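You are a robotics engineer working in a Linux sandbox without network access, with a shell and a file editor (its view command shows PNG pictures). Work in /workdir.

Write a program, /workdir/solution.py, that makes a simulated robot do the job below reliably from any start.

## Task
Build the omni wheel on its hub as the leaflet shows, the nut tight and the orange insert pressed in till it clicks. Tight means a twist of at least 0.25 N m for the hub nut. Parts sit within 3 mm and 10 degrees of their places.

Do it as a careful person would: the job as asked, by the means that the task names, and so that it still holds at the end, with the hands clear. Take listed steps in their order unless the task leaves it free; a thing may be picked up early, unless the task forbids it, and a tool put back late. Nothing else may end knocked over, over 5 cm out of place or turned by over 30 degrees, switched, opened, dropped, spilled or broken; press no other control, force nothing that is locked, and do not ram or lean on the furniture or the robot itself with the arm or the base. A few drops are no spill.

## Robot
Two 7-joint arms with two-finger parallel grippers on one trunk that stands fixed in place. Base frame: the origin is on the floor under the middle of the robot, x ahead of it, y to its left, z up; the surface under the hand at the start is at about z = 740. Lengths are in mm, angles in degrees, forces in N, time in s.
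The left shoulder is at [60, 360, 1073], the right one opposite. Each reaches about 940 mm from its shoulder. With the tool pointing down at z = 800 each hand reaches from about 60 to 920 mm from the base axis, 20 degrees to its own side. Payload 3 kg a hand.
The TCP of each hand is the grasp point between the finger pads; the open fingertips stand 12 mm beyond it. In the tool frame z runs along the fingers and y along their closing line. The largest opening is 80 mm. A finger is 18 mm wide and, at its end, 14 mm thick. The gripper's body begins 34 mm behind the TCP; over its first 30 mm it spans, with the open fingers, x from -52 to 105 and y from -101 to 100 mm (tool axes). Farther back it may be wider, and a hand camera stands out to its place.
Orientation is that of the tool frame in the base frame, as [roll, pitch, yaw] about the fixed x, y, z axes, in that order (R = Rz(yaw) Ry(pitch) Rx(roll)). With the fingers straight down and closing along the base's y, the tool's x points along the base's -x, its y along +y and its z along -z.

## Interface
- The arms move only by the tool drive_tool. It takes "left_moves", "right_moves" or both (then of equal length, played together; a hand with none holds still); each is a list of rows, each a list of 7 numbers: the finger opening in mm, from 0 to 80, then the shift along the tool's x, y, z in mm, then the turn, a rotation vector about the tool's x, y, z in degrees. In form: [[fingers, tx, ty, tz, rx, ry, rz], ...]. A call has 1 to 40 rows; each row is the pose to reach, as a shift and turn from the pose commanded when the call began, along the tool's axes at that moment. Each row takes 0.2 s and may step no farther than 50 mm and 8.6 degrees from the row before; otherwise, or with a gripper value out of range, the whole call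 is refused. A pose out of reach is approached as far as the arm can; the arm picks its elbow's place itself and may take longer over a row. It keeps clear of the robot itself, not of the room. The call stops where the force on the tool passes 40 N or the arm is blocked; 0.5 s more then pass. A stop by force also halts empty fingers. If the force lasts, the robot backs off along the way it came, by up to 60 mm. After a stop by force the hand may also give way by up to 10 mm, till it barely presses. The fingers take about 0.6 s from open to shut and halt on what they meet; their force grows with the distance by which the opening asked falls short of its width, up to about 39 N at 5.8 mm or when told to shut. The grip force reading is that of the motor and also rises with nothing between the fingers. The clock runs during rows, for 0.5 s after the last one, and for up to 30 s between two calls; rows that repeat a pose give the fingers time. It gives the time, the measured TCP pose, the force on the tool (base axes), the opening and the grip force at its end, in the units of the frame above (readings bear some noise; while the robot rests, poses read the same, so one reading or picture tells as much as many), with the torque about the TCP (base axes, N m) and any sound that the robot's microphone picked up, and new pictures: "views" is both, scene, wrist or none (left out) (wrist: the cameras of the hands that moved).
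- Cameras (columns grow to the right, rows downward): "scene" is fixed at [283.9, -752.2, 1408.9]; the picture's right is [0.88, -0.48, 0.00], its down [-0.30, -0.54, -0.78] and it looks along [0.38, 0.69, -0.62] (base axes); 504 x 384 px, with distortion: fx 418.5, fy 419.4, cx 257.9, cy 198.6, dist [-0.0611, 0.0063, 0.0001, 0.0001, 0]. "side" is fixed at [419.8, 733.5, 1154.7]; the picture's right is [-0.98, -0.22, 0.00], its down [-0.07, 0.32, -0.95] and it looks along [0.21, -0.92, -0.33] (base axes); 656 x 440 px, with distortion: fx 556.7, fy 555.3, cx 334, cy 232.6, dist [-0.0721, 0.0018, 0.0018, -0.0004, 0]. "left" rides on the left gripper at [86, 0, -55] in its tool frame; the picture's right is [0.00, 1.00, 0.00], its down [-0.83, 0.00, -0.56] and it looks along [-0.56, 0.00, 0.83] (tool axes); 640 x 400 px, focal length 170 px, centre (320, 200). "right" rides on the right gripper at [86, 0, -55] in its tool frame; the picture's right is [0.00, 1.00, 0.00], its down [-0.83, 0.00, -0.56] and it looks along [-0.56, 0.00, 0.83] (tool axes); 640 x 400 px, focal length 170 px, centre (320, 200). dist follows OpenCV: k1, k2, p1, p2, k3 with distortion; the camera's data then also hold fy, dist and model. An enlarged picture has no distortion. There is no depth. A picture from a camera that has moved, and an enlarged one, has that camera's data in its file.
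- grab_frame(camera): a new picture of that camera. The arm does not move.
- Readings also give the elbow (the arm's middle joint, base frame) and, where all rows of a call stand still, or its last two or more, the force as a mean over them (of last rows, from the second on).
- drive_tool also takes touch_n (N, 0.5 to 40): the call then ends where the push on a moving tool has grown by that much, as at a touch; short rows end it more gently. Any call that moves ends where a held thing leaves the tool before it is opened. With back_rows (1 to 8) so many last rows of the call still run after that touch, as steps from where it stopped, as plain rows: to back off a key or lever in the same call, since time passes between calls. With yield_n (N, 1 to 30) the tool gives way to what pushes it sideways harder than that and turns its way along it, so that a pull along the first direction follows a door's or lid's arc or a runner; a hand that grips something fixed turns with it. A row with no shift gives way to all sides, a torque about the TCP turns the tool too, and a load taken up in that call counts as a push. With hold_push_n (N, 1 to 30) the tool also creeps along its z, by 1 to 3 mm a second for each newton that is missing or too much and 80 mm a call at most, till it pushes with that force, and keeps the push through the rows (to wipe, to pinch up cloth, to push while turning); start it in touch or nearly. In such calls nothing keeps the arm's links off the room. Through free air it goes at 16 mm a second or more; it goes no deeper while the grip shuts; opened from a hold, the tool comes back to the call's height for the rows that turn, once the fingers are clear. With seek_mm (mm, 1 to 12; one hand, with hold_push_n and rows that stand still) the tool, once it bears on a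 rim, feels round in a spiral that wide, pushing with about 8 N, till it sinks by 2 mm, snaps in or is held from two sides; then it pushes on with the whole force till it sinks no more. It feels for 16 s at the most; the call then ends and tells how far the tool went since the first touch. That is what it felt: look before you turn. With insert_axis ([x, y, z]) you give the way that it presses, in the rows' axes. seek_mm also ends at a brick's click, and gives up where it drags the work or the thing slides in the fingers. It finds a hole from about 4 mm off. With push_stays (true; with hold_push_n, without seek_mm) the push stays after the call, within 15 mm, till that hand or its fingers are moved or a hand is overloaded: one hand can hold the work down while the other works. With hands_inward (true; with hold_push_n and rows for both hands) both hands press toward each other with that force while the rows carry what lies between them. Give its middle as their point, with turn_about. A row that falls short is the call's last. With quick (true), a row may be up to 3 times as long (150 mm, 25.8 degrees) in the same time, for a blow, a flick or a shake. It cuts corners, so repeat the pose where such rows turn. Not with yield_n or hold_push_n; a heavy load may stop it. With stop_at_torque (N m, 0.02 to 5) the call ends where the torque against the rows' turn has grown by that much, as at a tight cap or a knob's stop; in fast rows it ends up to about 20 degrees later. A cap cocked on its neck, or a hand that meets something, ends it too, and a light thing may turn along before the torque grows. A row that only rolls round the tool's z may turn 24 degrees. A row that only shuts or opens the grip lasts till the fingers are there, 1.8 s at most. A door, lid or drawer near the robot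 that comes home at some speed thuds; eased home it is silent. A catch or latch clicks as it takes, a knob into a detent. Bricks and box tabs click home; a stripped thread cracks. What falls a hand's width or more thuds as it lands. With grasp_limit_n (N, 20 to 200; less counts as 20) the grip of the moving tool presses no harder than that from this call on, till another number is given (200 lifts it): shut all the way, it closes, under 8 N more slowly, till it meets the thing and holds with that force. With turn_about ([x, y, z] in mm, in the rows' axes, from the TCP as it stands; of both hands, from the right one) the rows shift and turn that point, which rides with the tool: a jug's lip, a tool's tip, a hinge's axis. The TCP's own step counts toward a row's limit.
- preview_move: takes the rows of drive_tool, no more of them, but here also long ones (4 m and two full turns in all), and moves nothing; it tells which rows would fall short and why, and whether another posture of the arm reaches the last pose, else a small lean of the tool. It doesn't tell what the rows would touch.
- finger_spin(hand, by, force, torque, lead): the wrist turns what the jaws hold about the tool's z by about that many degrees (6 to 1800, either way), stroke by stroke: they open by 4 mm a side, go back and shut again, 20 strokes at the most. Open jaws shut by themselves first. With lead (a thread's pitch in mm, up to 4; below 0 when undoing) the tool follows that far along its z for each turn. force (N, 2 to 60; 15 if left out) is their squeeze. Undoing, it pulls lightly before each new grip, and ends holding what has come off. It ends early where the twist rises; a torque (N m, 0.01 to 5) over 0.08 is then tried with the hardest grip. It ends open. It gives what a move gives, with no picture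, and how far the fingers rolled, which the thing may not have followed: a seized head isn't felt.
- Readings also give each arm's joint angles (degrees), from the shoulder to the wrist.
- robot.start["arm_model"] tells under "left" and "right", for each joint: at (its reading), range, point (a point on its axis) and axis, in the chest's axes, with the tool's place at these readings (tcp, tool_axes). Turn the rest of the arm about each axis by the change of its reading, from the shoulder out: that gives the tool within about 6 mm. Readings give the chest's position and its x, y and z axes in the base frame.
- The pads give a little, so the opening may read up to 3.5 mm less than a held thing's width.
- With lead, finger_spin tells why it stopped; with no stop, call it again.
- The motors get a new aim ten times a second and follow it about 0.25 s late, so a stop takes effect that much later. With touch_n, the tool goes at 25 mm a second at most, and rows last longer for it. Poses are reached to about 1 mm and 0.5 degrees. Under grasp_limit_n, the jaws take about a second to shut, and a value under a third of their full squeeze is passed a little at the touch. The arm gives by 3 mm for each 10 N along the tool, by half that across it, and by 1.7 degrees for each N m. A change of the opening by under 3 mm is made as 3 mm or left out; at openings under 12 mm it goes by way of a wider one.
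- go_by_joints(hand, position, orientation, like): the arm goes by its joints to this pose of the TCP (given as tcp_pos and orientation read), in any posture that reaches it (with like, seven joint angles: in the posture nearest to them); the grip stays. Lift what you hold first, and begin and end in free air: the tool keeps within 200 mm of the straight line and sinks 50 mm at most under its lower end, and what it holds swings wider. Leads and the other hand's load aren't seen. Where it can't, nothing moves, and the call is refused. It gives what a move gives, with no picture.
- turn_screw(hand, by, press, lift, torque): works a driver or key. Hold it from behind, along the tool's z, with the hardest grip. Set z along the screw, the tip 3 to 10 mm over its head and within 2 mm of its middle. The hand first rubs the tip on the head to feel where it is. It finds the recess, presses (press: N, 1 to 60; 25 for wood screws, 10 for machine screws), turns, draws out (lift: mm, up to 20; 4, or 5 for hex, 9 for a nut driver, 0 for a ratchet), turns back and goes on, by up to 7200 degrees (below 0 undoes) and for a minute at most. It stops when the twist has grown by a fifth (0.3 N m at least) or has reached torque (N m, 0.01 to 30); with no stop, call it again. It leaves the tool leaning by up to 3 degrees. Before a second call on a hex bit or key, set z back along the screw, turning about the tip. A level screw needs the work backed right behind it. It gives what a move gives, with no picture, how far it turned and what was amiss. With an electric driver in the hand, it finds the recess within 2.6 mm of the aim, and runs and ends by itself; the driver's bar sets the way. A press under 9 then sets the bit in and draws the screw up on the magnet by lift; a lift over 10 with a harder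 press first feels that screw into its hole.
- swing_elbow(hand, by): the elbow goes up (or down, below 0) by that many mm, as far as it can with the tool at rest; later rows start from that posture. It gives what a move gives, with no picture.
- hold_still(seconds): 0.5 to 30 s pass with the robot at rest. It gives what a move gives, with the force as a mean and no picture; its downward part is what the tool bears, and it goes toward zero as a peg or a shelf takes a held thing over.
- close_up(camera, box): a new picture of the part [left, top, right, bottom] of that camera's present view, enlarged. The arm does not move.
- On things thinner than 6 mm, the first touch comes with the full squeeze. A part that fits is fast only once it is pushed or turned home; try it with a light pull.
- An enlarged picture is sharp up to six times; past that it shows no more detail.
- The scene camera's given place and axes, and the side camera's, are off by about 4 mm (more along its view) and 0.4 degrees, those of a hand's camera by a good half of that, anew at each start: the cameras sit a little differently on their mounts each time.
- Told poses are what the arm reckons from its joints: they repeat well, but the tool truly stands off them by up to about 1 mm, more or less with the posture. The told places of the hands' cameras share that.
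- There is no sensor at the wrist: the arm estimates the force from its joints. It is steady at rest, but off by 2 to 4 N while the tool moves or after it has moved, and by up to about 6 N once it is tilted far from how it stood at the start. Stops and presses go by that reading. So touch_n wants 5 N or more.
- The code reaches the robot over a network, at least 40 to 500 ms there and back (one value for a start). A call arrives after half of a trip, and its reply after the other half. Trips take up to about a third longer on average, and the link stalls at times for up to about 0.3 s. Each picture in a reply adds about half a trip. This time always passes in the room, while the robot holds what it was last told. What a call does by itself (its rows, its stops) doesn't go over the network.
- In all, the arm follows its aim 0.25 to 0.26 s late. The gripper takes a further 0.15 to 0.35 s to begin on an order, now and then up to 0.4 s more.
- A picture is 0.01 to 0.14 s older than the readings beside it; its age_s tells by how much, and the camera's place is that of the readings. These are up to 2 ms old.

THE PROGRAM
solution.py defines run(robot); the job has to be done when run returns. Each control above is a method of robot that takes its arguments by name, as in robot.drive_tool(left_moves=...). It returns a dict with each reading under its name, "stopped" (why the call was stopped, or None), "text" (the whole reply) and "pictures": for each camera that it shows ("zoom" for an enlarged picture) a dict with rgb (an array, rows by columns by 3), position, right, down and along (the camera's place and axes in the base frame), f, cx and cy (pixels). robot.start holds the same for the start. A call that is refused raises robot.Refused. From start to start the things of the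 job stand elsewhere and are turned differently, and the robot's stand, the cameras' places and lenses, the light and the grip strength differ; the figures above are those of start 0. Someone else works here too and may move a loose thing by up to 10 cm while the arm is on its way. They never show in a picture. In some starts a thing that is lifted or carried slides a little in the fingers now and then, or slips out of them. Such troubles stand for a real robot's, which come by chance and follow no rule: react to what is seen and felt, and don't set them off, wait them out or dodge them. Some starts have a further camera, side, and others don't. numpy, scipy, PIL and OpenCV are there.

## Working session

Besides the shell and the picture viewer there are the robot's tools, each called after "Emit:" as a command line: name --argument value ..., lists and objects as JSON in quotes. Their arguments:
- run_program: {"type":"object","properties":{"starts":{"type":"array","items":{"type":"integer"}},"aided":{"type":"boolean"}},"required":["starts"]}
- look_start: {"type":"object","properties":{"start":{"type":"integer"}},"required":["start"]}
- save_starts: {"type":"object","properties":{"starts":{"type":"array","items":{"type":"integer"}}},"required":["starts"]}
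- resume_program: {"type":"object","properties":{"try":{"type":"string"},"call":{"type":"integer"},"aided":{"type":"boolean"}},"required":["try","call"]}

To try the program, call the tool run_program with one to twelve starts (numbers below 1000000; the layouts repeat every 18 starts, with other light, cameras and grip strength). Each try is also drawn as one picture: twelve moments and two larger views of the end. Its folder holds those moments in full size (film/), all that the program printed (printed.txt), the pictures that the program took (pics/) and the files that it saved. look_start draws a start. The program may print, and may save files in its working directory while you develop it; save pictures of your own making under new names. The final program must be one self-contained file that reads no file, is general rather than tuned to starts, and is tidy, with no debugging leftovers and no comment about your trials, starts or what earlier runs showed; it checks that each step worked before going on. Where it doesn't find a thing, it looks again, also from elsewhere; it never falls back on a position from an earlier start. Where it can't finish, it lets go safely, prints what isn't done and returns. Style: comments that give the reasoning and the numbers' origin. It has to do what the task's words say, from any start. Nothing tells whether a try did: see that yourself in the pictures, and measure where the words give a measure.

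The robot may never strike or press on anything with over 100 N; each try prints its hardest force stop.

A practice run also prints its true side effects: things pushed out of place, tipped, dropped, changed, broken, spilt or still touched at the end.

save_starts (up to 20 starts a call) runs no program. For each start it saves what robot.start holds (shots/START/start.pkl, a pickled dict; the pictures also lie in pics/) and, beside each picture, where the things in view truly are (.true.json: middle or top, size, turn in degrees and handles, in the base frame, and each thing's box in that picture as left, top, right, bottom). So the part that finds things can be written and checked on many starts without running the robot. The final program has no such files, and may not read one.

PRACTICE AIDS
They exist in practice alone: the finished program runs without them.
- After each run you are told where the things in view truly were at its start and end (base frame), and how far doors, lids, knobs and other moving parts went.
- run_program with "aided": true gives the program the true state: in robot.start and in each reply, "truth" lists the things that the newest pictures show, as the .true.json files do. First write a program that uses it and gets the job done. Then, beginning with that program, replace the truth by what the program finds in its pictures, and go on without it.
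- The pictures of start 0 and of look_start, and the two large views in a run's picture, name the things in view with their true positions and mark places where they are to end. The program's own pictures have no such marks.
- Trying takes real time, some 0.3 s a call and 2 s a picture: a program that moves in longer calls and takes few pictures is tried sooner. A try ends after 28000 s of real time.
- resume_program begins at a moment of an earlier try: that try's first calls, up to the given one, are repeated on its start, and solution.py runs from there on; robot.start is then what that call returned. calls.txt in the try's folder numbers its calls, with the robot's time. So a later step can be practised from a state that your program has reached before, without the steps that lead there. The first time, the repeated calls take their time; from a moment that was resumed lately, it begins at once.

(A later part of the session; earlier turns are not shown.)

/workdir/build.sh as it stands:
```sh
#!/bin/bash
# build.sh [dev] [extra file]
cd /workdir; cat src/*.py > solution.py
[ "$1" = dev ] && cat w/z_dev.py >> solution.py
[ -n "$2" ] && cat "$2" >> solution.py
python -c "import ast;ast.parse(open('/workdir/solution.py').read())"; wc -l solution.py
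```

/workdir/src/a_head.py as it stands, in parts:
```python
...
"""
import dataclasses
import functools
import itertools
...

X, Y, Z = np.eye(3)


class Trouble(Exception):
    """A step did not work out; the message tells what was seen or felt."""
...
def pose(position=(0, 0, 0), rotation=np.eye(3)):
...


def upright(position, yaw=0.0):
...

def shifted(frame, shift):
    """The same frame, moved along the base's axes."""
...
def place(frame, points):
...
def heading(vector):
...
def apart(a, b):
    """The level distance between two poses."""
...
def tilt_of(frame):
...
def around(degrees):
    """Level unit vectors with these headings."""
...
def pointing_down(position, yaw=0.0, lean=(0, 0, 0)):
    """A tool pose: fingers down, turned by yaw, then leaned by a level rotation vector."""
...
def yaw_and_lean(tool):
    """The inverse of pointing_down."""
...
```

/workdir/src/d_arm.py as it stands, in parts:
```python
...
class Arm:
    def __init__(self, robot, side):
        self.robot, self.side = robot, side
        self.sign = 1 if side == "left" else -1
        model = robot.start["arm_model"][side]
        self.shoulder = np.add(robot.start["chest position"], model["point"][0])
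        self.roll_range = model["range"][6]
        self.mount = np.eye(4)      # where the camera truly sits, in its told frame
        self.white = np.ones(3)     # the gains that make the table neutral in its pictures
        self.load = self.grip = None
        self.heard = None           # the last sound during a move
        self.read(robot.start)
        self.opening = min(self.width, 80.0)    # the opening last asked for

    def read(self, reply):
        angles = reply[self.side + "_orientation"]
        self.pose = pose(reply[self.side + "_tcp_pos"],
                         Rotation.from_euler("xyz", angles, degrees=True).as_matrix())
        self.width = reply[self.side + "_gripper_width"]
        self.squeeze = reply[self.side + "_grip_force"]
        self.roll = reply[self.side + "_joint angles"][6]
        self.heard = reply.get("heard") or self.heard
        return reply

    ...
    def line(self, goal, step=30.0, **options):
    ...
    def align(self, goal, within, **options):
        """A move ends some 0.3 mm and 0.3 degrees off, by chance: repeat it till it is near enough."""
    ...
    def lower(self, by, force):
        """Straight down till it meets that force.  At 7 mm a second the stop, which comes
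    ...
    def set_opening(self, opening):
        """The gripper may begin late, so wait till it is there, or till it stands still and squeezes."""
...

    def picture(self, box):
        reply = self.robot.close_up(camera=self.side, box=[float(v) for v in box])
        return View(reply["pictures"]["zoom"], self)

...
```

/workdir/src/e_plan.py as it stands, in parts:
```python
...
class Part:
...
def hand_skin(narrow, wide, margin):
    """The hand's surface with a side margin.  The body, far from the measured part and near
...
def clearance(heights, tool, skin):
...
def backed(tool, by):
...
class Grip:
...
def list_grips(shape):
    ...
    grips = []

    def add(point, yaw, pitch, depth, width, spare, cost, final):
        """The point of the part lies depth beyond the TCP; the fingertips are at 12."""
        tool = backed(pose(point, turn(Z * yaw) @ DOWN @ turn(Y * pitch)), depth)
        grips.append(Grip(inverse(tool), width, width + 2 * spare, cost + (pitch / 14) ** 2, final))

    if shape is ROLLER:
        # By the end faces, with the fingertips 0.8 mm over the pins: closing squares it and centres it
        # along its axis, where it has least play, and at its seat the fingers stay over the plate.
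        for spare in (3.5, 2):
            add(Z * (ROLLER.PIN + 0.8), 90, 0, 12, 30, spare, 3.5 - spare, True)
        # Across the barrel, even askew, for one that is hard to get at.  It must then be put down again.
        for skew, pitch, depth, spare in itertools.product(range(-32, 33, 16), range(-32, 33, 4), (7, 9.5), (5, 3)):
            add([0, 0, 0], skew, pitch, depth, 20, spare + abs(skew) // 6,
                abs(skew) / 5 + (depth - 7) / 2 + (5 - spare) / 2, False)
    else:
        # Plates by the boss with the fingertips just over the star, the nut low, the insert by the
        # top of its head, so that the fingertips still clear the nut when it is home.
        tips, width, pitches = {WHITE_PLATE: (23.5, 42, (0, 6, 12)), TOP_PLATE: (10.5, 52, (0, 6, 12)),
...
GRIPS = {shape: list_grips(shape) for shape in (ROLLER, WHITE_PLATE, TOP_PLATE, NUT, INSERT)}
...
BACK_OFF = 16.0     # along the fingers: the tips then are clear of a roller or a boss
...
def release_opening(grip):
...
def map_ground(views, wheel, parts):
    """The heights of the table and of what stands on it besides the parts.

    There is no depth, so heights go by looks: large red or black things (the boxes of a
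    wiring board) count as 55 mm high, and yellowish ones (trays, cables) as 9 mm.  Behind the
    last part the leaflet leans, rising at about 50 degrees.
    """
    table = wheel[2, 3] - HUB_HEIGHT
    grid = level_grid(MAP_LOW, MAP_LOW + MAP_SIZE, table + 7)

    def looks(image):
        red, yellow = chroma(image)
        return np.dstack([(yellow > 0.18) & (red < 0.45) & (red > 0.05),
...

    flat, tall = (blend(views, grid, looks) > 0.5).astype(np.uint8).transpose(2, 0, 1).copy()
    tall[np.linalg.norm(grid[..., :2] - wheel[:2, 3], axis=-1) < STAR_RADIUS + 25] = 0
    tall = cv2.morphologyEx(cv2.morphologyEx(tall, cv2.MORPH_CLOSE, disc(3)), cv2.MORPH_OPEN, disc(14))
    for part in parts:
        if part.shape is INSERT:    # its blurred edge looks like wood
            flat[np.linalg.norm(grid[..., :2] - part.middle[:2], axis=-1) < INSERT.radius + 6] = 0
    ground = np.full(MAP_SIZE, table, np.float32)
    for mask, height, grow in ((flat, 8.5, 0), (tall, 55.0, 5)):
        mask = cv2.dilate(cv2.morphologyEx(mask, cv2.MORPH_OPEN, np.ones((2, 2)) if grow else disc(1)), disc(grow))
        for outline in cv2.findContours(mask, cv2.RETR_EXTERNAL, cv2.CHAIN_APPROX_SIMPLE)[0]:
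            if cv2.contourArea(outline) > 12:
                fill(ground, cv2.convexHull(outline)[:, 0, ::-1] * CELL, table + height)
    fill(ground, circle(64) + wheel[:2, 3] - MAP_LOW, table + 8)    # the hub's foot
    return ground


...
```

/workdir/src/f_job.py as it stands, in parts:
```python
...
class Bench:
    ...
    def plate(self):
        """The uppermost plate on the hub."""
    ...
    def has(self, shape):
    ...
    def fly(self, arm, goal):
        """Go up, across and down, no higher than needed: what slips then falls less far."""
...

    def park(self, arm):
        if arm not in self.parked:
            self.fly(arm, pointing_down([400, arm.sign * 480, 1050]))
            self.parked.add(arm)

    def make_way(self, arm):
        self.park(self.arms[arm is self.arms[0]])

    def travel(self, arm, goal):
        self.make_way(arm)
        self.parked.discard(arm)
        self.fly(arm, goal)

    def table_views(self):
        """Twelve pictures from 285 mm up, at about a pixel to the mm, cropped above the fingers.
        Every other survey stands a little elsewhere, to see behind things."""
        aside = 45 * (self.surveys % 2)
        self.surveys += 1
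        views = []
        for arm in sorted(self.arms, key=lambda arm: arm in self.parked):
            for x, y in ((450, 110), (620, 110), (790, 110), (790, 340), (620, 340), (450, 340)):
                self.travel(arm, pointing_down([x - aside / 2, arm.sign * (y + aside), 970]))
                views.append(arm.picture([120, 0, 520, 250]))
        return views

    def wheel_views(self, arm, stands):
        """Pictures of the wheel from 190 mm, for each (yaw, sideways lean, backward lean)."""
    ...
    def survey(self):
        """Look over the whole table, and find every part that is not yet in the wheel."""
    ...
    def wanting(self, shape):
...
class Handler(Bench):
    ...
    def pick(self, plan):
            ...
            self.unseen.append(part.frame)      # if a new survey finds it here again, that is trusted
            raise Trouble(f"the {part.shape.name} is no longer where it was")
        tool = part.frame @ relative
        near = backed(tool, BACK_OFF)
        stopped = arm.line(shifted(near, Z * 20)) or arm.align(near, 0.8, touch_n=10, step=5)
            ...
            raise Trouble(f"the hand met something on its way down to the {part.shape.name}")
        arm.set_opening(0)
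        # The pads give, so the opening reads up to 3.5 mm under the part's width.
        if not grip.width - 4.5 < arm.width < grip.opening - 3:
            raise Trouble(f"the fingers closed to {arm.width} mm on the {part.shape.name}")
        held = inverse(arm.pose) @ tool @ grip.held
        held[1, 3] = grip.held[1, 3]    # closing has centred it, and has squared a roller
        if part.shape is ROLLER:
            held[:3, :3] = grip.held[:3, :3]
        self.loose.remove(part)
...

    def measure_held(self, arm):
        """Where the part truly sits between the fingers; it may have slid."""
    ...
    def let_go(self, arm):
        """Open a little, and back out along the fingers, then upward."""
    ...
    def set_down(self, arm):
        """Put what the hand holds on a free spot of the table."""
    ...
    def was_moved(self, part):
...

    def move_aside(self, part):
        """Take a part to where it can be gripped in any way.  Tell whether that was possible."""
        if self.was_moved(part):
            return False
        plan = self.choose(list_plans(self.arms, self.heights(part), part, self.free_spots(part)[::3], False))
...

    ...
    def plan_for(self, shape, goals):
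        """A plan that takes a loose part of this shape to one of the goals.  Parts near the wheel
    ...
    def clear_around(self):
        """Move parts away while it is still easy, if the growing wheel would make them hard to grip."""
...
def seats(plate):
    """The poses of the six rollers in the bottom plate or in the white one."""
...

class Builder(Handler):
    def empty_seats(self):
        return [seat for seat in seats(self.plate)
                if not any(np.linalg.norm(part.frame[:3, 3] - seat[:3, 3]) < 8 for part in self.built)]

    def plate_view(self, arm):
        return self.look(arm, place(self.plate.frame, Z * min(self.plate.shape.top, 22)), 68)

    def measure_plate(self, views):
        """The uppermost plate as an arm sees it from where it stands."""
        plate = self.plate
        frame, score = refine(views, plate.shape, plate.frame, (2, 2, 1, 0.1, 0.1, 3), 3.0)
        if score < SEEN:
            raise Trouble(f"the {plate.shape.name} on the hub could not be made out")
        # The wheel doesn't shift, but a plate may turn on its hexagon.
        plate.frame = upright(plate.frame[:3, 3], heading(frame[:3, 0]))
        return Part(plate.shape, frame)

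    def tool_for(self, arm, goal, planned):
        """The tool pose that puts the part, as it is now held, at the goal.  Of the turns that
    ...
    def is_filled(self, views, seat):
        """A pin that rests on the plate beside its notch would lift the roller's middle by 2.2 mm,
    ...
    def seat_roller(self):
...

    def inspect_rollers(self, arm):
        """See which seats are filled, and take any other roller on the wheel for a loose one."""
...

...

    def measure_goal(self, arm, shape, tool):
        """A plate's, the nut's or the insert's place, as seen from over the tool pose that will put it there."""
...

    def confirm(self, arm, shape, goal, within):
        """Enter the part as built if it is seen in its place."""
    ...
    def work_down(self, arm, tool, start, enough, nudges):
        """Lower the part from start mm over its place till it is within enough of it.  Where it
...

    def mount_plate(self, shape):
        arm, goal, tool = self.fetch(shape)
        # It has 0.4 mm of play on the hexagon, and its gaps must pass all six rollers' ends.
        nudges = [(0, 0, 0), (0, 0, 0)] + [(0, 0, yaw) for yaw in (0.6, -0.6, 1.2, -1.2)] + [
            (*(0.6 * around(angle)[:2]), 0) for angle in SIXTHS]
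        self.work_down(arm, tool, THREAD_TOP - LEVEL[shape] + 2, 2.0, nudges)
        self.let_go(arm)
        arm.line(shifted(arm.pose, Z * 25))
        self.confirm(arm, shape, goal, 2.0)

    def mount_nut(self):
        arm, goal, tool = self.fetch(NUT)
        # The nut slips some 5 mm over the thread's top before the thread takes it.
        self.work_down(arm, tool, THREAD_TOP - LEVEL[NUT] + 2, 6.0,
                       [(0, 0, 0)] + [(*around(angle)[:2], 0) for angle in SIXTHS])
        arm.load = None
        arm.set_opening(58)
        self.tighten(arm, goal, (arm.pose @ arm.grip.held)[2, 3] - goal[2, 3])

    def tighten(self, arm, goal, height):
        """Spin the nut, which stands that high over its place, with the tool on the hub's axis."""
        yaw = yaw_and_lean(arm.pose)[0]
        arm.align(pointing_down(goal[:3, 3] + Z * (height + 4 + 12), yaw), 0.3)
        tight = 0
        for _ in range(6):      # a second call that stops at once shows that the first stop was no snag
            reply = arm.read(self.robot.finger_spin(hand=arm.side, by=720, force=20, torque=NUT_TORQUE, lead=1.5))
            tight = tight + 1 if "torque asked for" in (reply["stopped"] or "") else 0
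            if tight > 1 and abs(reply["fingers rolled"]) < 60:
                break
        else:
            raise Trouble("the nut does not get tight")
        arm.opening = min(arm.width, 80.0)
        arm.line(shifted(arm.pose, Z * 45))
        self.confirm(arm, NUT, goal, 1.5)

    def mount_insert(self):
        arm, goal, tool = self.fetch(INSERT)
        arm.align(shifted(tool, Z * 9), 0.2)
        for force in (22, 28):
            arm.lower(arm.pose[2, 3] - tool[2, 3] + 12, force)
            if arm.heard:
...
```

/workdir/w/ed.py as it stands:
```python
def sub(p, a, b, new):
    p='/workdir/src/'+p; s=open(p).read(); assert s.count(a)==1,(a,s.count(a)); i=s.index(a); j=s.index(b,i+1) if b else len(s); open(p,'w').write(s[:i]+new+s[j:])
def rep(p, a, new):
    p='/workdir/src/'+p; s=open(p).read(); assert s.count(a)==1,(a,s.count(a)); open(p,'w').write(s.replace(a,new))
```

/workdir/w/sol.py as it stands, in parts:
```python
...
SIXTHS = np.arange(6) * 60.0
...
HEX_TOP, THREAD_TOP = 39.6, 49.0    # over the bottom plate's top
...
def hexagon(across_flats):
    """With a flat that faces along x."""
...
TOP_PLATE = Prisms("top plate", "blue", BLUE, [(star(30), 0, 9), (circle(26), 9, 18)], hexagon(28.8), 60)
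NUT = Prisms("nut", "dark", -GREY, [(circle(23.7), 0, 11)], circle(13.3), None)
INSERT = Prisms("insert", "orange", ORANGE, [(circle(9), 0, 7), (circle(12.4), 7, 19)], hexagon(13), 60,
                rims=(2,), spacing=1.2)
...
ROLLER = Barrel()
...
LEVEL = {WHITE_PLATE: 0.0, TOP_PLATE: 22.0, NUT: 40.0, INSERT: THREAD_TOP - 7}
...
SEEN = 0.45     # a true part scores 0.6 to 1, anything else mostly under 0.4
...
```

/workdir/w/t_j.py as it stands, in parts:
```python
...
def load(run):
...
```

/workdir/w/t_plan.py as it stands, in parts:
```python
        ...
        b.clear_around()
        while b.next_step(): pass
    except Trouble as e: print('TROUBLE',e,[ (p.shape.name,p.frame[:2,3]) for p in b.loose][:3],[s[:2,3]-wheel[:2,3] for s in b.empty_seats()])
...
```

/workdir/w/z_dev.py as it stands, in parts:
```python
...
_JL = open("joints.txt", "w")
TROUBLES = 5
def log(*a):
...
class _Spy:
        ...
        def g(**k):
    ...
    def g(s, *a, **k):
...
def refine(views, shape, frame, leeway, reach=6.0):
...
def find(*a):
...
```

```bash
cd /workdir; cat > w/p1.py <<'EOF'
from ed import *
# arm
rep('d_arm.py','''        self.roll = reply[self.side + "_joint angles"][6]
''','''        self.twist, self.roll = (reply[self.side + "_joint angles"][k] for k in (2, 6))
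''')
rep('d_arm.py','''    def picture(self, box):''','''    def unwind(self, position):
        """Point down there with the elbow on top (these joint angles), whatever posture it had."""
        with contextlib.suppress(self.robot.Refused):
            self.read(self.robot.go_by_joints(hand=self.side, position=position, orientation=[180, 0, 180],
                                              like=[-14, 15, 0, 110, 0, 57, -14]))

    def spin(self, by, squeeze, torque):
        """Turn the nut (1.5 mm a turn) between the fingers; tell whether it resisted with that torque."""
        reply = self.read(self.robot.finger_spin(hand=self.side, by=by, force=squeeze, torque=torque, lead=1.5))
        self.opening = min(self.width, 80.0)
        return "torque asked for" in (reply["stopped"] or "")

    def picture(self, box):''')
rep('a_head.py','import dataclasses\n','import contextlib\nimport dataclasses\n')
# plan
rep('e_plan.py','''        # By the end faces, with the fingertips 0.8 mm over the pins: closing squares it and centres it
        # along its axis, where it has least play, and at its seat the fingers stay over the plate.
        for spare in (3.5, 2):
            add(Z * (ROLLER.PIN + 0.8), 90, 0, 12, 30, spare, 3.5 - spare, True)''','''        # By the end faces, with the fingertips 1.8 mm over the pins: closing squares it and centres it
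        # along its axis, where it has least play, and at its seat the fingers stay over the plate.
        for spare in (3.5, 2):
            add(Z * (ROLLER.PIN + 1.8), 90, 0, 12, 30, spare, 3.5 - spare, True)''')
rep('e_plan.py','count as 55 mm high','count as 64 mm high')
rep('e_plan.py','(tall, 55.0, 5)','(tall, 64.0, 5)')
# bench
sub('f_job.py','    def park(self, arm):','    def travel(self, arm, goal):','''    def park(self, arm):
        """Rest aside, but not so near the shoulder that the upper arm has to pass the vertical."""
        rest = [630, arm.sign * 500, 1000]
        if arm not in self.parked:
            self.fly(arm, pointing_down(rest))
            self.parked.add(arm)
            if abs(arm.twist) > 30:
                arm.unwind(rest)

    def make_way(self, arm):
        """Park the other arm.  Park this one, too, if its upper arm has twisted so far that the
        first joint would soon meet its stop."""
        self.park(self.arms[arm is self.arms[0]])
        if abs(arm.twist) > 65 and not arm.load:
            self.park(arm)

''')
rep('f_job.py','''                views.append(arm.picture([120, 0, 520, 250]))
''','''                views.append(arm.picture([120, 0, 520, 250]))
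            self.park(arm)
''')
rep('f_job.py','''        arm.set_opening(0)
        # The pads give, so the opening reads up to 3.5 mm under the part's width.
        if not grip.width - 4.5 < arm.width < grip.opening - 3:
''','''        arm.set_opening(0)
        if part.shape is ROLLER and grip.final and arm.width > 32:      # too low: they closed on the pins
            arm.set_opening(grip.opening + 1)
            arm.line(backed(arm.pose, 1.7))
            arm.set_opening(0)
        # The pads give, so the opening reads up to 3.5 mm under the part's width.
        if not grip.width - 4.5 < arm.width < grip.opening - 3:
''')
sub('f_job.py','    def inspect_rollers(self, arm):','    def measure_goal(self','''    def plan_to_hub(self, shape):
        return self.plan_for(shape, [pose(self.wheel[:3, 3] + Z * LEVEL[shape], self.plate.frame[:3, :3])])

    def fetch(self, plan):
        """Measure the wheel from the posture that will place the part, fetch the part, and hold it
        over the hub.  Gives the part's goal and the tool pose for it."""
        arm, shape = plan.arm, plan.part.shape
        goal = self.measure_goal(arm, shape, plan.put)
        self.pick(plan)
        self.travel(arm, shifted(plan.put, Z * (THREAD_TOP - LEVEL[shape] + 10)))
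        self.measure_held(arm)
        tool = self.tool_for(arm, goal, plan.put)
        if clearance(self.heights(), tool, hand_skin(arm.grip.width, release_opening(arm.grip), 0.0)) < -1:
            raise Trouble(f"the {shape.name} has slid too far in the fingers")
        return goal, tool

''')
sub('f_job.py','    def mount_plate(self, shape):',None,'''    def mount_plate(self, shape):
        plan = self.plan_to_hub(shape)
        arm = plan.arm
        goal, tool = self.fetch(plan)
        # It has 0.4 mm of play on the hexagon, and its gaps must pass all six rollers' ends.
        nudges = [(0, 0, 0), (0, 0, 0)] + [(0, 0, yaw) for yaw in (0.6, -0.6, 1.2, -1.2)] + [
            (*(0.6 * around(angle)[:2]), 0) for angle in SIXTHS]
        self.work_down(arm, tool, THREAD_TOP - LEVEL[shape] + 2, 2.0, nudges)
        self.let_go(arm)
        arm.line(shifted(arm.pose, Z * 25))
        self.confirm(arm, shape, goal, 2.0)

    def mount_nut(self):
        plan = self.plan_to_hub(NUT)
        arm = plan.arm
        if self.on_thread(plan.part):
            self.pick(plan)
            goal = pose([*plan.part.frame[:2, 3], plan.goal[2, 3]])
        else:
            goal, tool = self.fetch(plan)
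            # The nut slips some 5 mm over the thread's top before the thread takes it.
            self.work_down(arm, tool, THREAD_TOP - LEVEL[NUT] + 2, 6.0,
                           [(0, 0, 0)] + [(*around(angle)[:2], 0) for angle in SIXTHS])
        # Grip anew, with the tool on the hub's axis and the fingertips 4 mm over the nut's underside.
        height = (arm.pose @ arm.grip.held)[2, 3] + 4 + 12
        arm.load = None
        arm.set_opening(58)
        arm.align(pointing_down([*goal[:2, 3], height], yaw_and_lean(arm.pose)[0]), 0.5)
        # It takes about three turns.  The stop is set a fifth over the twist asked for, since a weak grip
        # slips on the nut from about 0.35 N m on.  A last stroke adds what the pads can carry.
        self.felt_tight = any(arm.spin(by, squeeze, torque) for by, squeeze, torque in
                              ((1440, 20, 1.2 * TIGHT), (360, 20, 1.2 * TIGHT), (45, 20, 1.08 * TIGHT)))
        arm.spin(25, 60, 1.8 * TIGHT)
        arm.line(shifted(arm.pose, Z * 45))
        self.confirm(arm, NUT, goal, 1.5)

    def mount_insert(self):
        plan = self.plan_to_hub(INSERT)
        arm = plan.arm
        goal, tool = self.fetch(plan)
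        self.work_down(arm, tool, 9, 4.0, [(0, 0, 0), (0, 0, 0)] + [(*(0.6 * around(angle)[:2]), 0) for angle in SIXTHS])
        self.let_go(arm)
        # Between the pads it would slide under the push that it takes, so the shut fingertips press it.
        top = pointing_down(place(goal, Z * (INSERT.top + 12)), yaw_and_lean(arm.pose)[0])
        arm.set_opening(0)
        for force in (20, 30):
            arm.align(shifted(top, Z * 7), 0.5)
            arm.lower(7 + 0.3 * force + 2, force)       # the arm gives 0.3 mm a newton
            self.clicked = self.clicked or arm.heard is not None
            if self.clicked:
                break
        arm.line(shifted(top, Z * 20), step=5)
        arm.opening = 60.0
        arm.line(shifted(top, Z * 30))
        if not self.clicked:
            raise Trouble("the insert did not click")
        self.confirm(arm, INSERT, goal, 1.5)

    def wanted(self):
        """What is next on the leaflet, if anything."""
        if not self.has(TOP_PLATE) and self.empty_seats():
            return ROLLER
        return next((shape for shape in LEVEL if not self.has(shape)), None)

    def build(self):
        while shape := self.wanted():
            if shape is ROLLER:
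                self.seat_roller()
            elif shape is NUT:
                self.mount_nut()
            elif shape is INSERT:
                self.mount_insert()
            else:
                self.clear_around()
                self.mount_plate(shape)

    def free_hands(self):
        """Put down what is still held, and rise clear of whatever may have fallen on the wheel."""
        for arm in self.arms:
            if arm.load and arm.width < arm.grip.width / 2:
                arm.load = None
            if arm.load:
                self.set_down(arm)
            elif arm.pose[2, 3] < 890:
                if arm.opening == 0 and arm.width > 1:
                    arm.set_opening(min(arm.width + 7, 80))
                arm.line(backed(arm.pose, BACK_OFF), step=5)
                arm.line(shifted(arm.pose, Z * max(0.0, 890 - arm.pose[2, 3])))

    def inspect_rollers(self, views):
        """See which seats are filled.  Gives any other rollers on the wheel."""
        seen = self.measure_plate(views)
        level = seats(seen)[0][2, 3]
        self.built = [part for part in self.built if part.shape is not ROLLER or part.frame[2, 3] < level - 8]
        self.built += [Part(ROLLER, seat) for seat, there in zip(seats(self.plate), seats(seen))
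                       if self.is_filled(views, there)]
        centre = self.wheel[:2, 3]
        return [Part(ROLLER, frame) for frame, _ in find(views, ROLLER, centre - 66, centre + 66, level + 5, 9)
                if frame[2, 3] > level - 10
                and not any(np.linalg.norm(frame[:3, 3] - part.frame[:3, 3]) < 10 for part in self.built)]

    def inspect_wheel(self):
        """After a mishap, see what is on the hub.  Gives the parts that lie there out of place."""
        views = self.wheel_views(min(self.arms, key=lambda arm: arm in self.parked), ((70, 0, 10), (-70, 0, 10)))
        shape, centre = self.wanted(), self.wheel[:2, 3]
        if shape is not ROLLER:
            level = self.wheel[2, 3] + LEVEL[shape]
            heights = np.arange(level - 4, self.wheel[2, 3] + THREAD_TOP + 5, 12)
            found = [result for z in heights for result in find(views, shape, centre - 50, centre + 50, z, 1)
                     if result[0][2, 3] > level - (4 if shape.radius > 50 else 14)]
            if found:
                frame = max(found, key=lambda result: result[1])[0]
                home = apart(frame, self.wheel) < 3 and frame[2, 3] < level + 1.5 and tilt_of(frame) < 3
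                if not home or shape is NUT or shape is INSERT and not self.clicked:
                    return [Part(shape, frame)]
                self.built.append(Part(shape, upright([*centre, level], heading(frame[:3, 0]))))
        return [] if self.has(TOP_PLATE) else self.inspect_rollers(views)

    def take_stock(self):
        self.free_hands()
        strays = self.inspect_wheel() if self.built and self.wanted() else []
        self.survey()
        self.loose = strays + [part for part in self.loose
                               if all(np.linalg.norm(part.middle - stray.middle) > 12 for stray in strays)]
        for part in strays:
            if part.shape is not ROLLER:    # it hides the wheel, so it is fetched anew from the table
                self.move_aside(part)
        self.clear_around()

    def undone(self):
        missing = [f"{self.wanting(shape)} x {shape.name}" for shape in GRIPS if self.wanting(shape)]
        if missing:
            return "not in the wheel: " + ", ".join(missing)
        return None if self.felt_tight else f"the fingers slipped on the nut before its twist reached {TIGHT} N m"


def run(robot):
    builder = Builder(robot)
    setbacks = collections.Counter()    # by how many parts were in place
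    while max(setbacks.values(), default=0) < PATIENCE:
        try:
            builder.take_stock()
            builder.build()
            break
        except (Trouble, robot.Refused) as trouble:
            print("Looking again, since", trouble)
            setbacks[len(builder.built)] += 1
    try:
        builder.free_hands()
        for arm in builder.arms:
            builder.park(arm)
    except (Trouble, robot.Refused) as trouble:
        print("The hands could not be taken away, since", trouble)
    print(f"Not done: {builder.undone()}." if builder.undone() else "The wheel is built.")
''')
rep('a_head.py','import contextlib\n','import collections\nimport contextlib\n')
rep('a_head.py','''X, Y, Z = np.eye(3)
''','''TIGHT = 0.25    # N m, the twist that the task asks of the nut
PATIENCE = 6    # mishaps at one and the same part, before the program gives up

X, Y, Z = np.eye(3)
''')
rep('f_job.py','''class Builder(Handler):
''','''class Builder(Handler):
    """The steps of the leaflet, and how to go on after a mishap."""

    def __init__(self, robot):
        super().__init__(robot)
        self.felt_tight = self.clicked = False

''')
rep('f_job.py','''    def move_aside(self, part):
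        """Take a part to where it can be gripped in any way.  Tell whether that was possible."""
        if self.was_moved(part):
''','''    def on_thread(self, part):
        return (part.shape is NUT and apart(part.frame, self.wheel) < 3 and tilt_of(part.frame) < 3
                and part.frame[2, 3] < self.wheel[2, 3] + THREAD_TOP - 2)

    def move_aside(self, part):
        """Take a part to where it can be gripped in any way.  Tell whether that was possible."""
        if self.was_moved(part) or self.on_thread(part):
''')
rep('f_job.py','''        frame, score = refine(views, plate.shape, plate.frame, (2, 2, 1, 0.1, 0.1, 3), 3.0)
        if score < SEEN:
            raise Trouble(f"the {plate.shape.name} on the hub could not be made out")
        # The wheel doesn't shift, but a plate may turn on its hexagon.
''','''        frame, score = max((refine(views, plate.shape, plate.frame @ upright([0, 0, 0], by), (2, 2, 1, 0.1, 0.1, 3), 3.0)
                            for by in (0, 4, -4)), key=lambda result: result[1])
        if score < SEEN:
            raise Trouble(f"the {plate.shape.name} on the hub could not be made out")
        # The wheel doesn't shift, but the hub may turn some degrees in its foot, and a plate on the hub.
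''')
EOF
PYTHONPATH=w python w/p1.py && sed -i 's/^TROUBLES = 5/PATIENCE = 4/' w/z_dev.py && sed -i 's/while b.next_step(): pass/b.build()/' w/t_plan.py && ./build.sh dev && cd w && cat t_map.py | head -30; nproc
```

```text
1687 solution.py
from dev import *
def scene(i):
    try: return pickle.load(open(f'/workdir/data/scene{i}.pkl','rb'))
    except FileNotFoundError: pass
    V,arms=survey_views(i)
    b=find(V,BOTTOM_PLATE,WORK_LOW,WORK_HIGH,765,4); wheel=max(b,key=lambda r:r[0][2,3])[0]
    wheel[2,3]=773.3
    parts=[]
    for t in truth(i):
        n=t['name']; c=np.array(t['centre'],float)
        if 'roller' in n: parts.append(('roller',upright(c,t['yaw']+90)))
        elif 'nut' in n: parts.append(('nut',upright([*c[:2],740])))
        elif 'insert' in n: parts.append(('insert',upright([*c[:2],740],t['yaw'])))
        elif 'white' in n: parts.append(('white plate',upright([*c[:2],740],t['yaw'])))
        else: parts.append(('top plate',upright([*c[:2],740],t['yaw'])))
    S={s.name:s for s in GRIPS}
    g=map_ground(V,wheel,[Part(S[n],f) for n,f in parts])
    pickle.dump((wheel,parts,g),open(f'/workdir/data/scene{i}.pkl','wb')); return wheel,parts,g
if __name__=='__main__':
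    ims=[]; S={s.name:s for s in GRIPS}
    for i in range(18):
        wheel,parts,g=scene(i); print(i,wheel[:3,3],round(heading(wheel[:3,0])))
        H=with_parts(g,[Part(S[n],f) for n,f in parts]+[Part(BOTTOM_PLATE,wheel),Part(HUB,wheel)])
        im=cv2.applyColorMap(np.clip((H-740)*4.5,0,255).astype(np.uint8),cv2.COLORMAP_TURBO)[::-1,::-1,::-1][130:780,100:-100]
        im=cv2.resize(im,None,fx=1/3,fy=1/3,interpolation=cv2.INTER_AREA); cv2.putText(im,str(i),(5,200),0,.7,(255,255,0),2); ims.append(im)
    sheet(ims,4)
2
```

```bash
cd /workdir; cat > w/p2.py <<'EOF'
from ed import *
sub('f_job.py','        self.work_down(arm, tool, 9, 4.0,','        arm.line(shifted(top, Z * 20), step=5)','''        # Its shank goes 7 mm deep into the bore.
        self.work_down(arm, tool, 9, 5.5, [(0, 0, 0), (0, 0, 0)] + [(*(0.6 * around(angle)[:2]), 0) for angle in SIXTHS])
        self.clicked = self.clicked or arm.heard_click
        self.let_go(arm)
        # Between the pads it would slide under the push that it takes, so the shut fingertips press it.
        top = pointing_down(place(goal, Z * (INSERT.top + 12)), yaw_and_lean(arm.pose)[0])
        arm.set_opening(0)
        for force in (20, 30):
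            if not self.clicked:
                arm.align(shifted(top, Z * 8), 0.5)
                arm.lower(10 + 0.3 * force, force)      # the arm gives 0.3 mm a newton
                self.clicked = arm.heard_click
''')
rep('d_arm.py','''        self.heard = None           # the last sound during a move
''','''        self.heard_click = False    # since it last began to lower something
''')
rep('d_arm.py','''        self.heard = reply.get("heard") or self.heard
''','''        self.heard_click |= any(sound in str(reply.get("heard")) for sound in ("click", "snap"))
''')
rep('d_arm.py','''        self.heard = None
''','''        self.heard_click = False
''')
EOF
PYTHONPATH=w python w/p2.py; ./build.sh dev; cd w; python - <<'EOF'
from dev import *
for i in range(18):
    f=f'/workdir/data/scene{i}.pkl'; w,p,g=pickle.load(open(f,'rb')); g[abs(g-795)<0.5]=804; pickle.dump((w,p,g),open(f,'wb'))
EOF
(python t_plan.py 0 1 2 3 4 5 6 7 8 > o1.txt 2>&1 &) ; python t_plan.py 9 10 11 12 13 14 15 16 17 > o2.txt 2>&1; sleep 45; cat o1.txt o2.txt
```

```text
1688 solution.py
0: [aside insert [813. -63.] r2.1 ] r0.5 r0.5 r0.6 l1.2 l1.3 r2.4 Wl0.1 r0.7 r0.7 l0.8 l0.8 r0.8 r5.5 Tr0.0 Nr0.0 Ir0.1 t 7
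1: l0.5 r0.5 r0.5 r0.6 l0.7 l1.6 Wl0.0 r0.8 l1.7 l0.1 r0.9 r0.7 [aside roller [849. 297.] l4.2 nf] l0.2 Tr0.0 Nl0.0 Il0.0 t 8
2: [aside insert [816. -85.] r1.1 nf] [aside roller [798.  -6.] l3.9 nf] l0.9 l0.5 r0.4 r0.5 r0.8 l1.0 Wl0.1 r0.0 r0.0 l0.7 r1.4 l4.1 r4.3 Tr0.1 Nl0.0 Il0.1 t 8
3: [aside roller [798.   1.] l2.4 nf] r0.5 l1.2 l1.3 r1.2 l1.3 r1.4 Wl0.1 r1.9 l0.8 l1.1 r0.9 l0.8 [aside roller [760. 284.] l0.1 nf] r0.0 Tr0.1 Nl0.0 Il0.4 t 9
4: l1.5 l1.2 l1.2 r1.2 l1.3 l2.5 [aside roller [817.  93.] l2.2 ] Wl0.2 l0.1 l0.1 l0.7 l0.9 r1.5 [aside roller [790. 394.] l4.2 nf] l0.0 Tr0.2 Nl0.0 Il0.1 t 7
5: [aside insert [799. -26.] r1.2 nf] [aside roller [796.  50.] l1.8 nf] r0.5 l0.5 r0.6 r0.5 r0.7 l0.6 Wl0.2 r0.0 l0.1 l0.2 r0.1 l0.0 r0.1 Tr0.1 Nl0.0 Il0.1 t 7
6: l0.5 l1.2 l1.1 r1.1 l1.2 r1.4 Wl0.2 r0.7 r0.7 l0.8 l0.8 r0.8 r4.2 Tr0.1 Nl3.5 Ir0.0 t 6
7: [aside roller [ 827. -196.] r0.4 nf] [aside roller [818. -67.] r3.1 nf] r0.5 l0.5 l0.6 r0.6 r0.7 r1.8 Wl0.2 l0.0 r0.0 r0.1 r0.0 r0.3 r4.2 Tr0.0 Nr0.1 Ir3.5 t 6
8: r0.6 l1.2 r1.9 r1.9 l2.0 r3.1 [aside roller [827. -50.] r2.8 ] Wl0.2 l0.7 r0.7 r0.9 r0.9 r1.0 [aside roller [ 529. -230.] r8.0 ] l0.1 Tr0.0 Nr0.1 Ir0.1 t 14
9: [aside insert [827. -27.] r3.3 nf] r0.5 r0.5 l0.5 r0.5 l0.5 r0.5 Wl0.0 r0.1 l0.0 l0.2 r0.1 r0.2 l0.0 Tr0.0 Nl0.0 Il0.0 t 6
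10: [aside roller [854. -19.] r15.0 nf] [aside roller [838.  42.] l12.6 nf] [aside roller [ 713. -105.] r0.1 nf] r0.5 l0.5 l0.7 l0.5 l2.1 r4.9 Wl0.5 r0.0 r0.2 l0.1 l0.3 r1.2 l2.3 Tr0.5 Nl0.0 Il0.2 t 14
11: [aside roller [793. -37.] r1.7 nf] r1.2 r1.2 r1.1 l1.4 l1.1 l1.6 [aside roller [813.  29.] l4.8 nf] Wl0.2 l1.3 r0.0 l0.0 l0.0 l0.0 r0.1 Tr0.0 Nl0.0 Ir0.8 t 8
12: [aside nut [823.  18.] l3.7 nf] r0.5 l0.5 l0.5 r0.5 l0.7 r1.3 Wl0.1 l0.0 l0.0 r0.1 l0.1 l0.2 r0.0 Tr0.1 Nr0.0 Ir0.1 t 5
13: l0.5 l1.4 l1.2 r1.3 r1.3 l1.9 Wl0.0 l1.4 l2.2 l2.3 l4.9 r5.3 r0.0 Tr0.1 Nl0.4 Ir0.0 t 7
14: [aside nut [797.  54.] l1.3 ] l0.4 r0.5 l0.6 r0.7 l1.2 l2.7 Wl0.1 l0.7 r0.7 l0.9 l0.8 r1.4 [aside roller [834. 232.] l0.4 nf] l1.2 Tr0.2 Nl0.0 Il1.7 t 6
15: [aside roller [793.  99.] l0.3 nf] [aside nut [608. 148.] r0.1 ] l0.5 l2.3 l1.9 r2.0 r2.0 l3.3 [aside roller [754. 212.] l3.1 ] [aside roller [720. 220.] l0.0 nf] Wl0.1 l0.1 l0.1 r0.1 l0.0 r1.0 [aside roller [ 675. -229.] r0.0 nf] l0.2 Tr0.2 Nl0.0 Il0.1 t 13
16: [aside roller [811.  61.] l1.8 nf] r0.5 l0.5 l0.5 l0.8 l0.6 l1.9 Wl0.0 r0.0 l0.1 l0.2 l0.2 r0.3 l4.2 Tr0.2 Nl0.1 Il0.0 t 6
17: [aside insert [814.  54.] l2.7 nf] r1.2 l1.2 l1.2 r1.1 r1.3 l1.9 [aside roller [785. 128.] l1.7 nf] Wl0.2 r0.0 r0.0 l0.1 l0.0 r0.2 r1.4 Tr0.1 Nl0.1 Il0.0 t 9
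```

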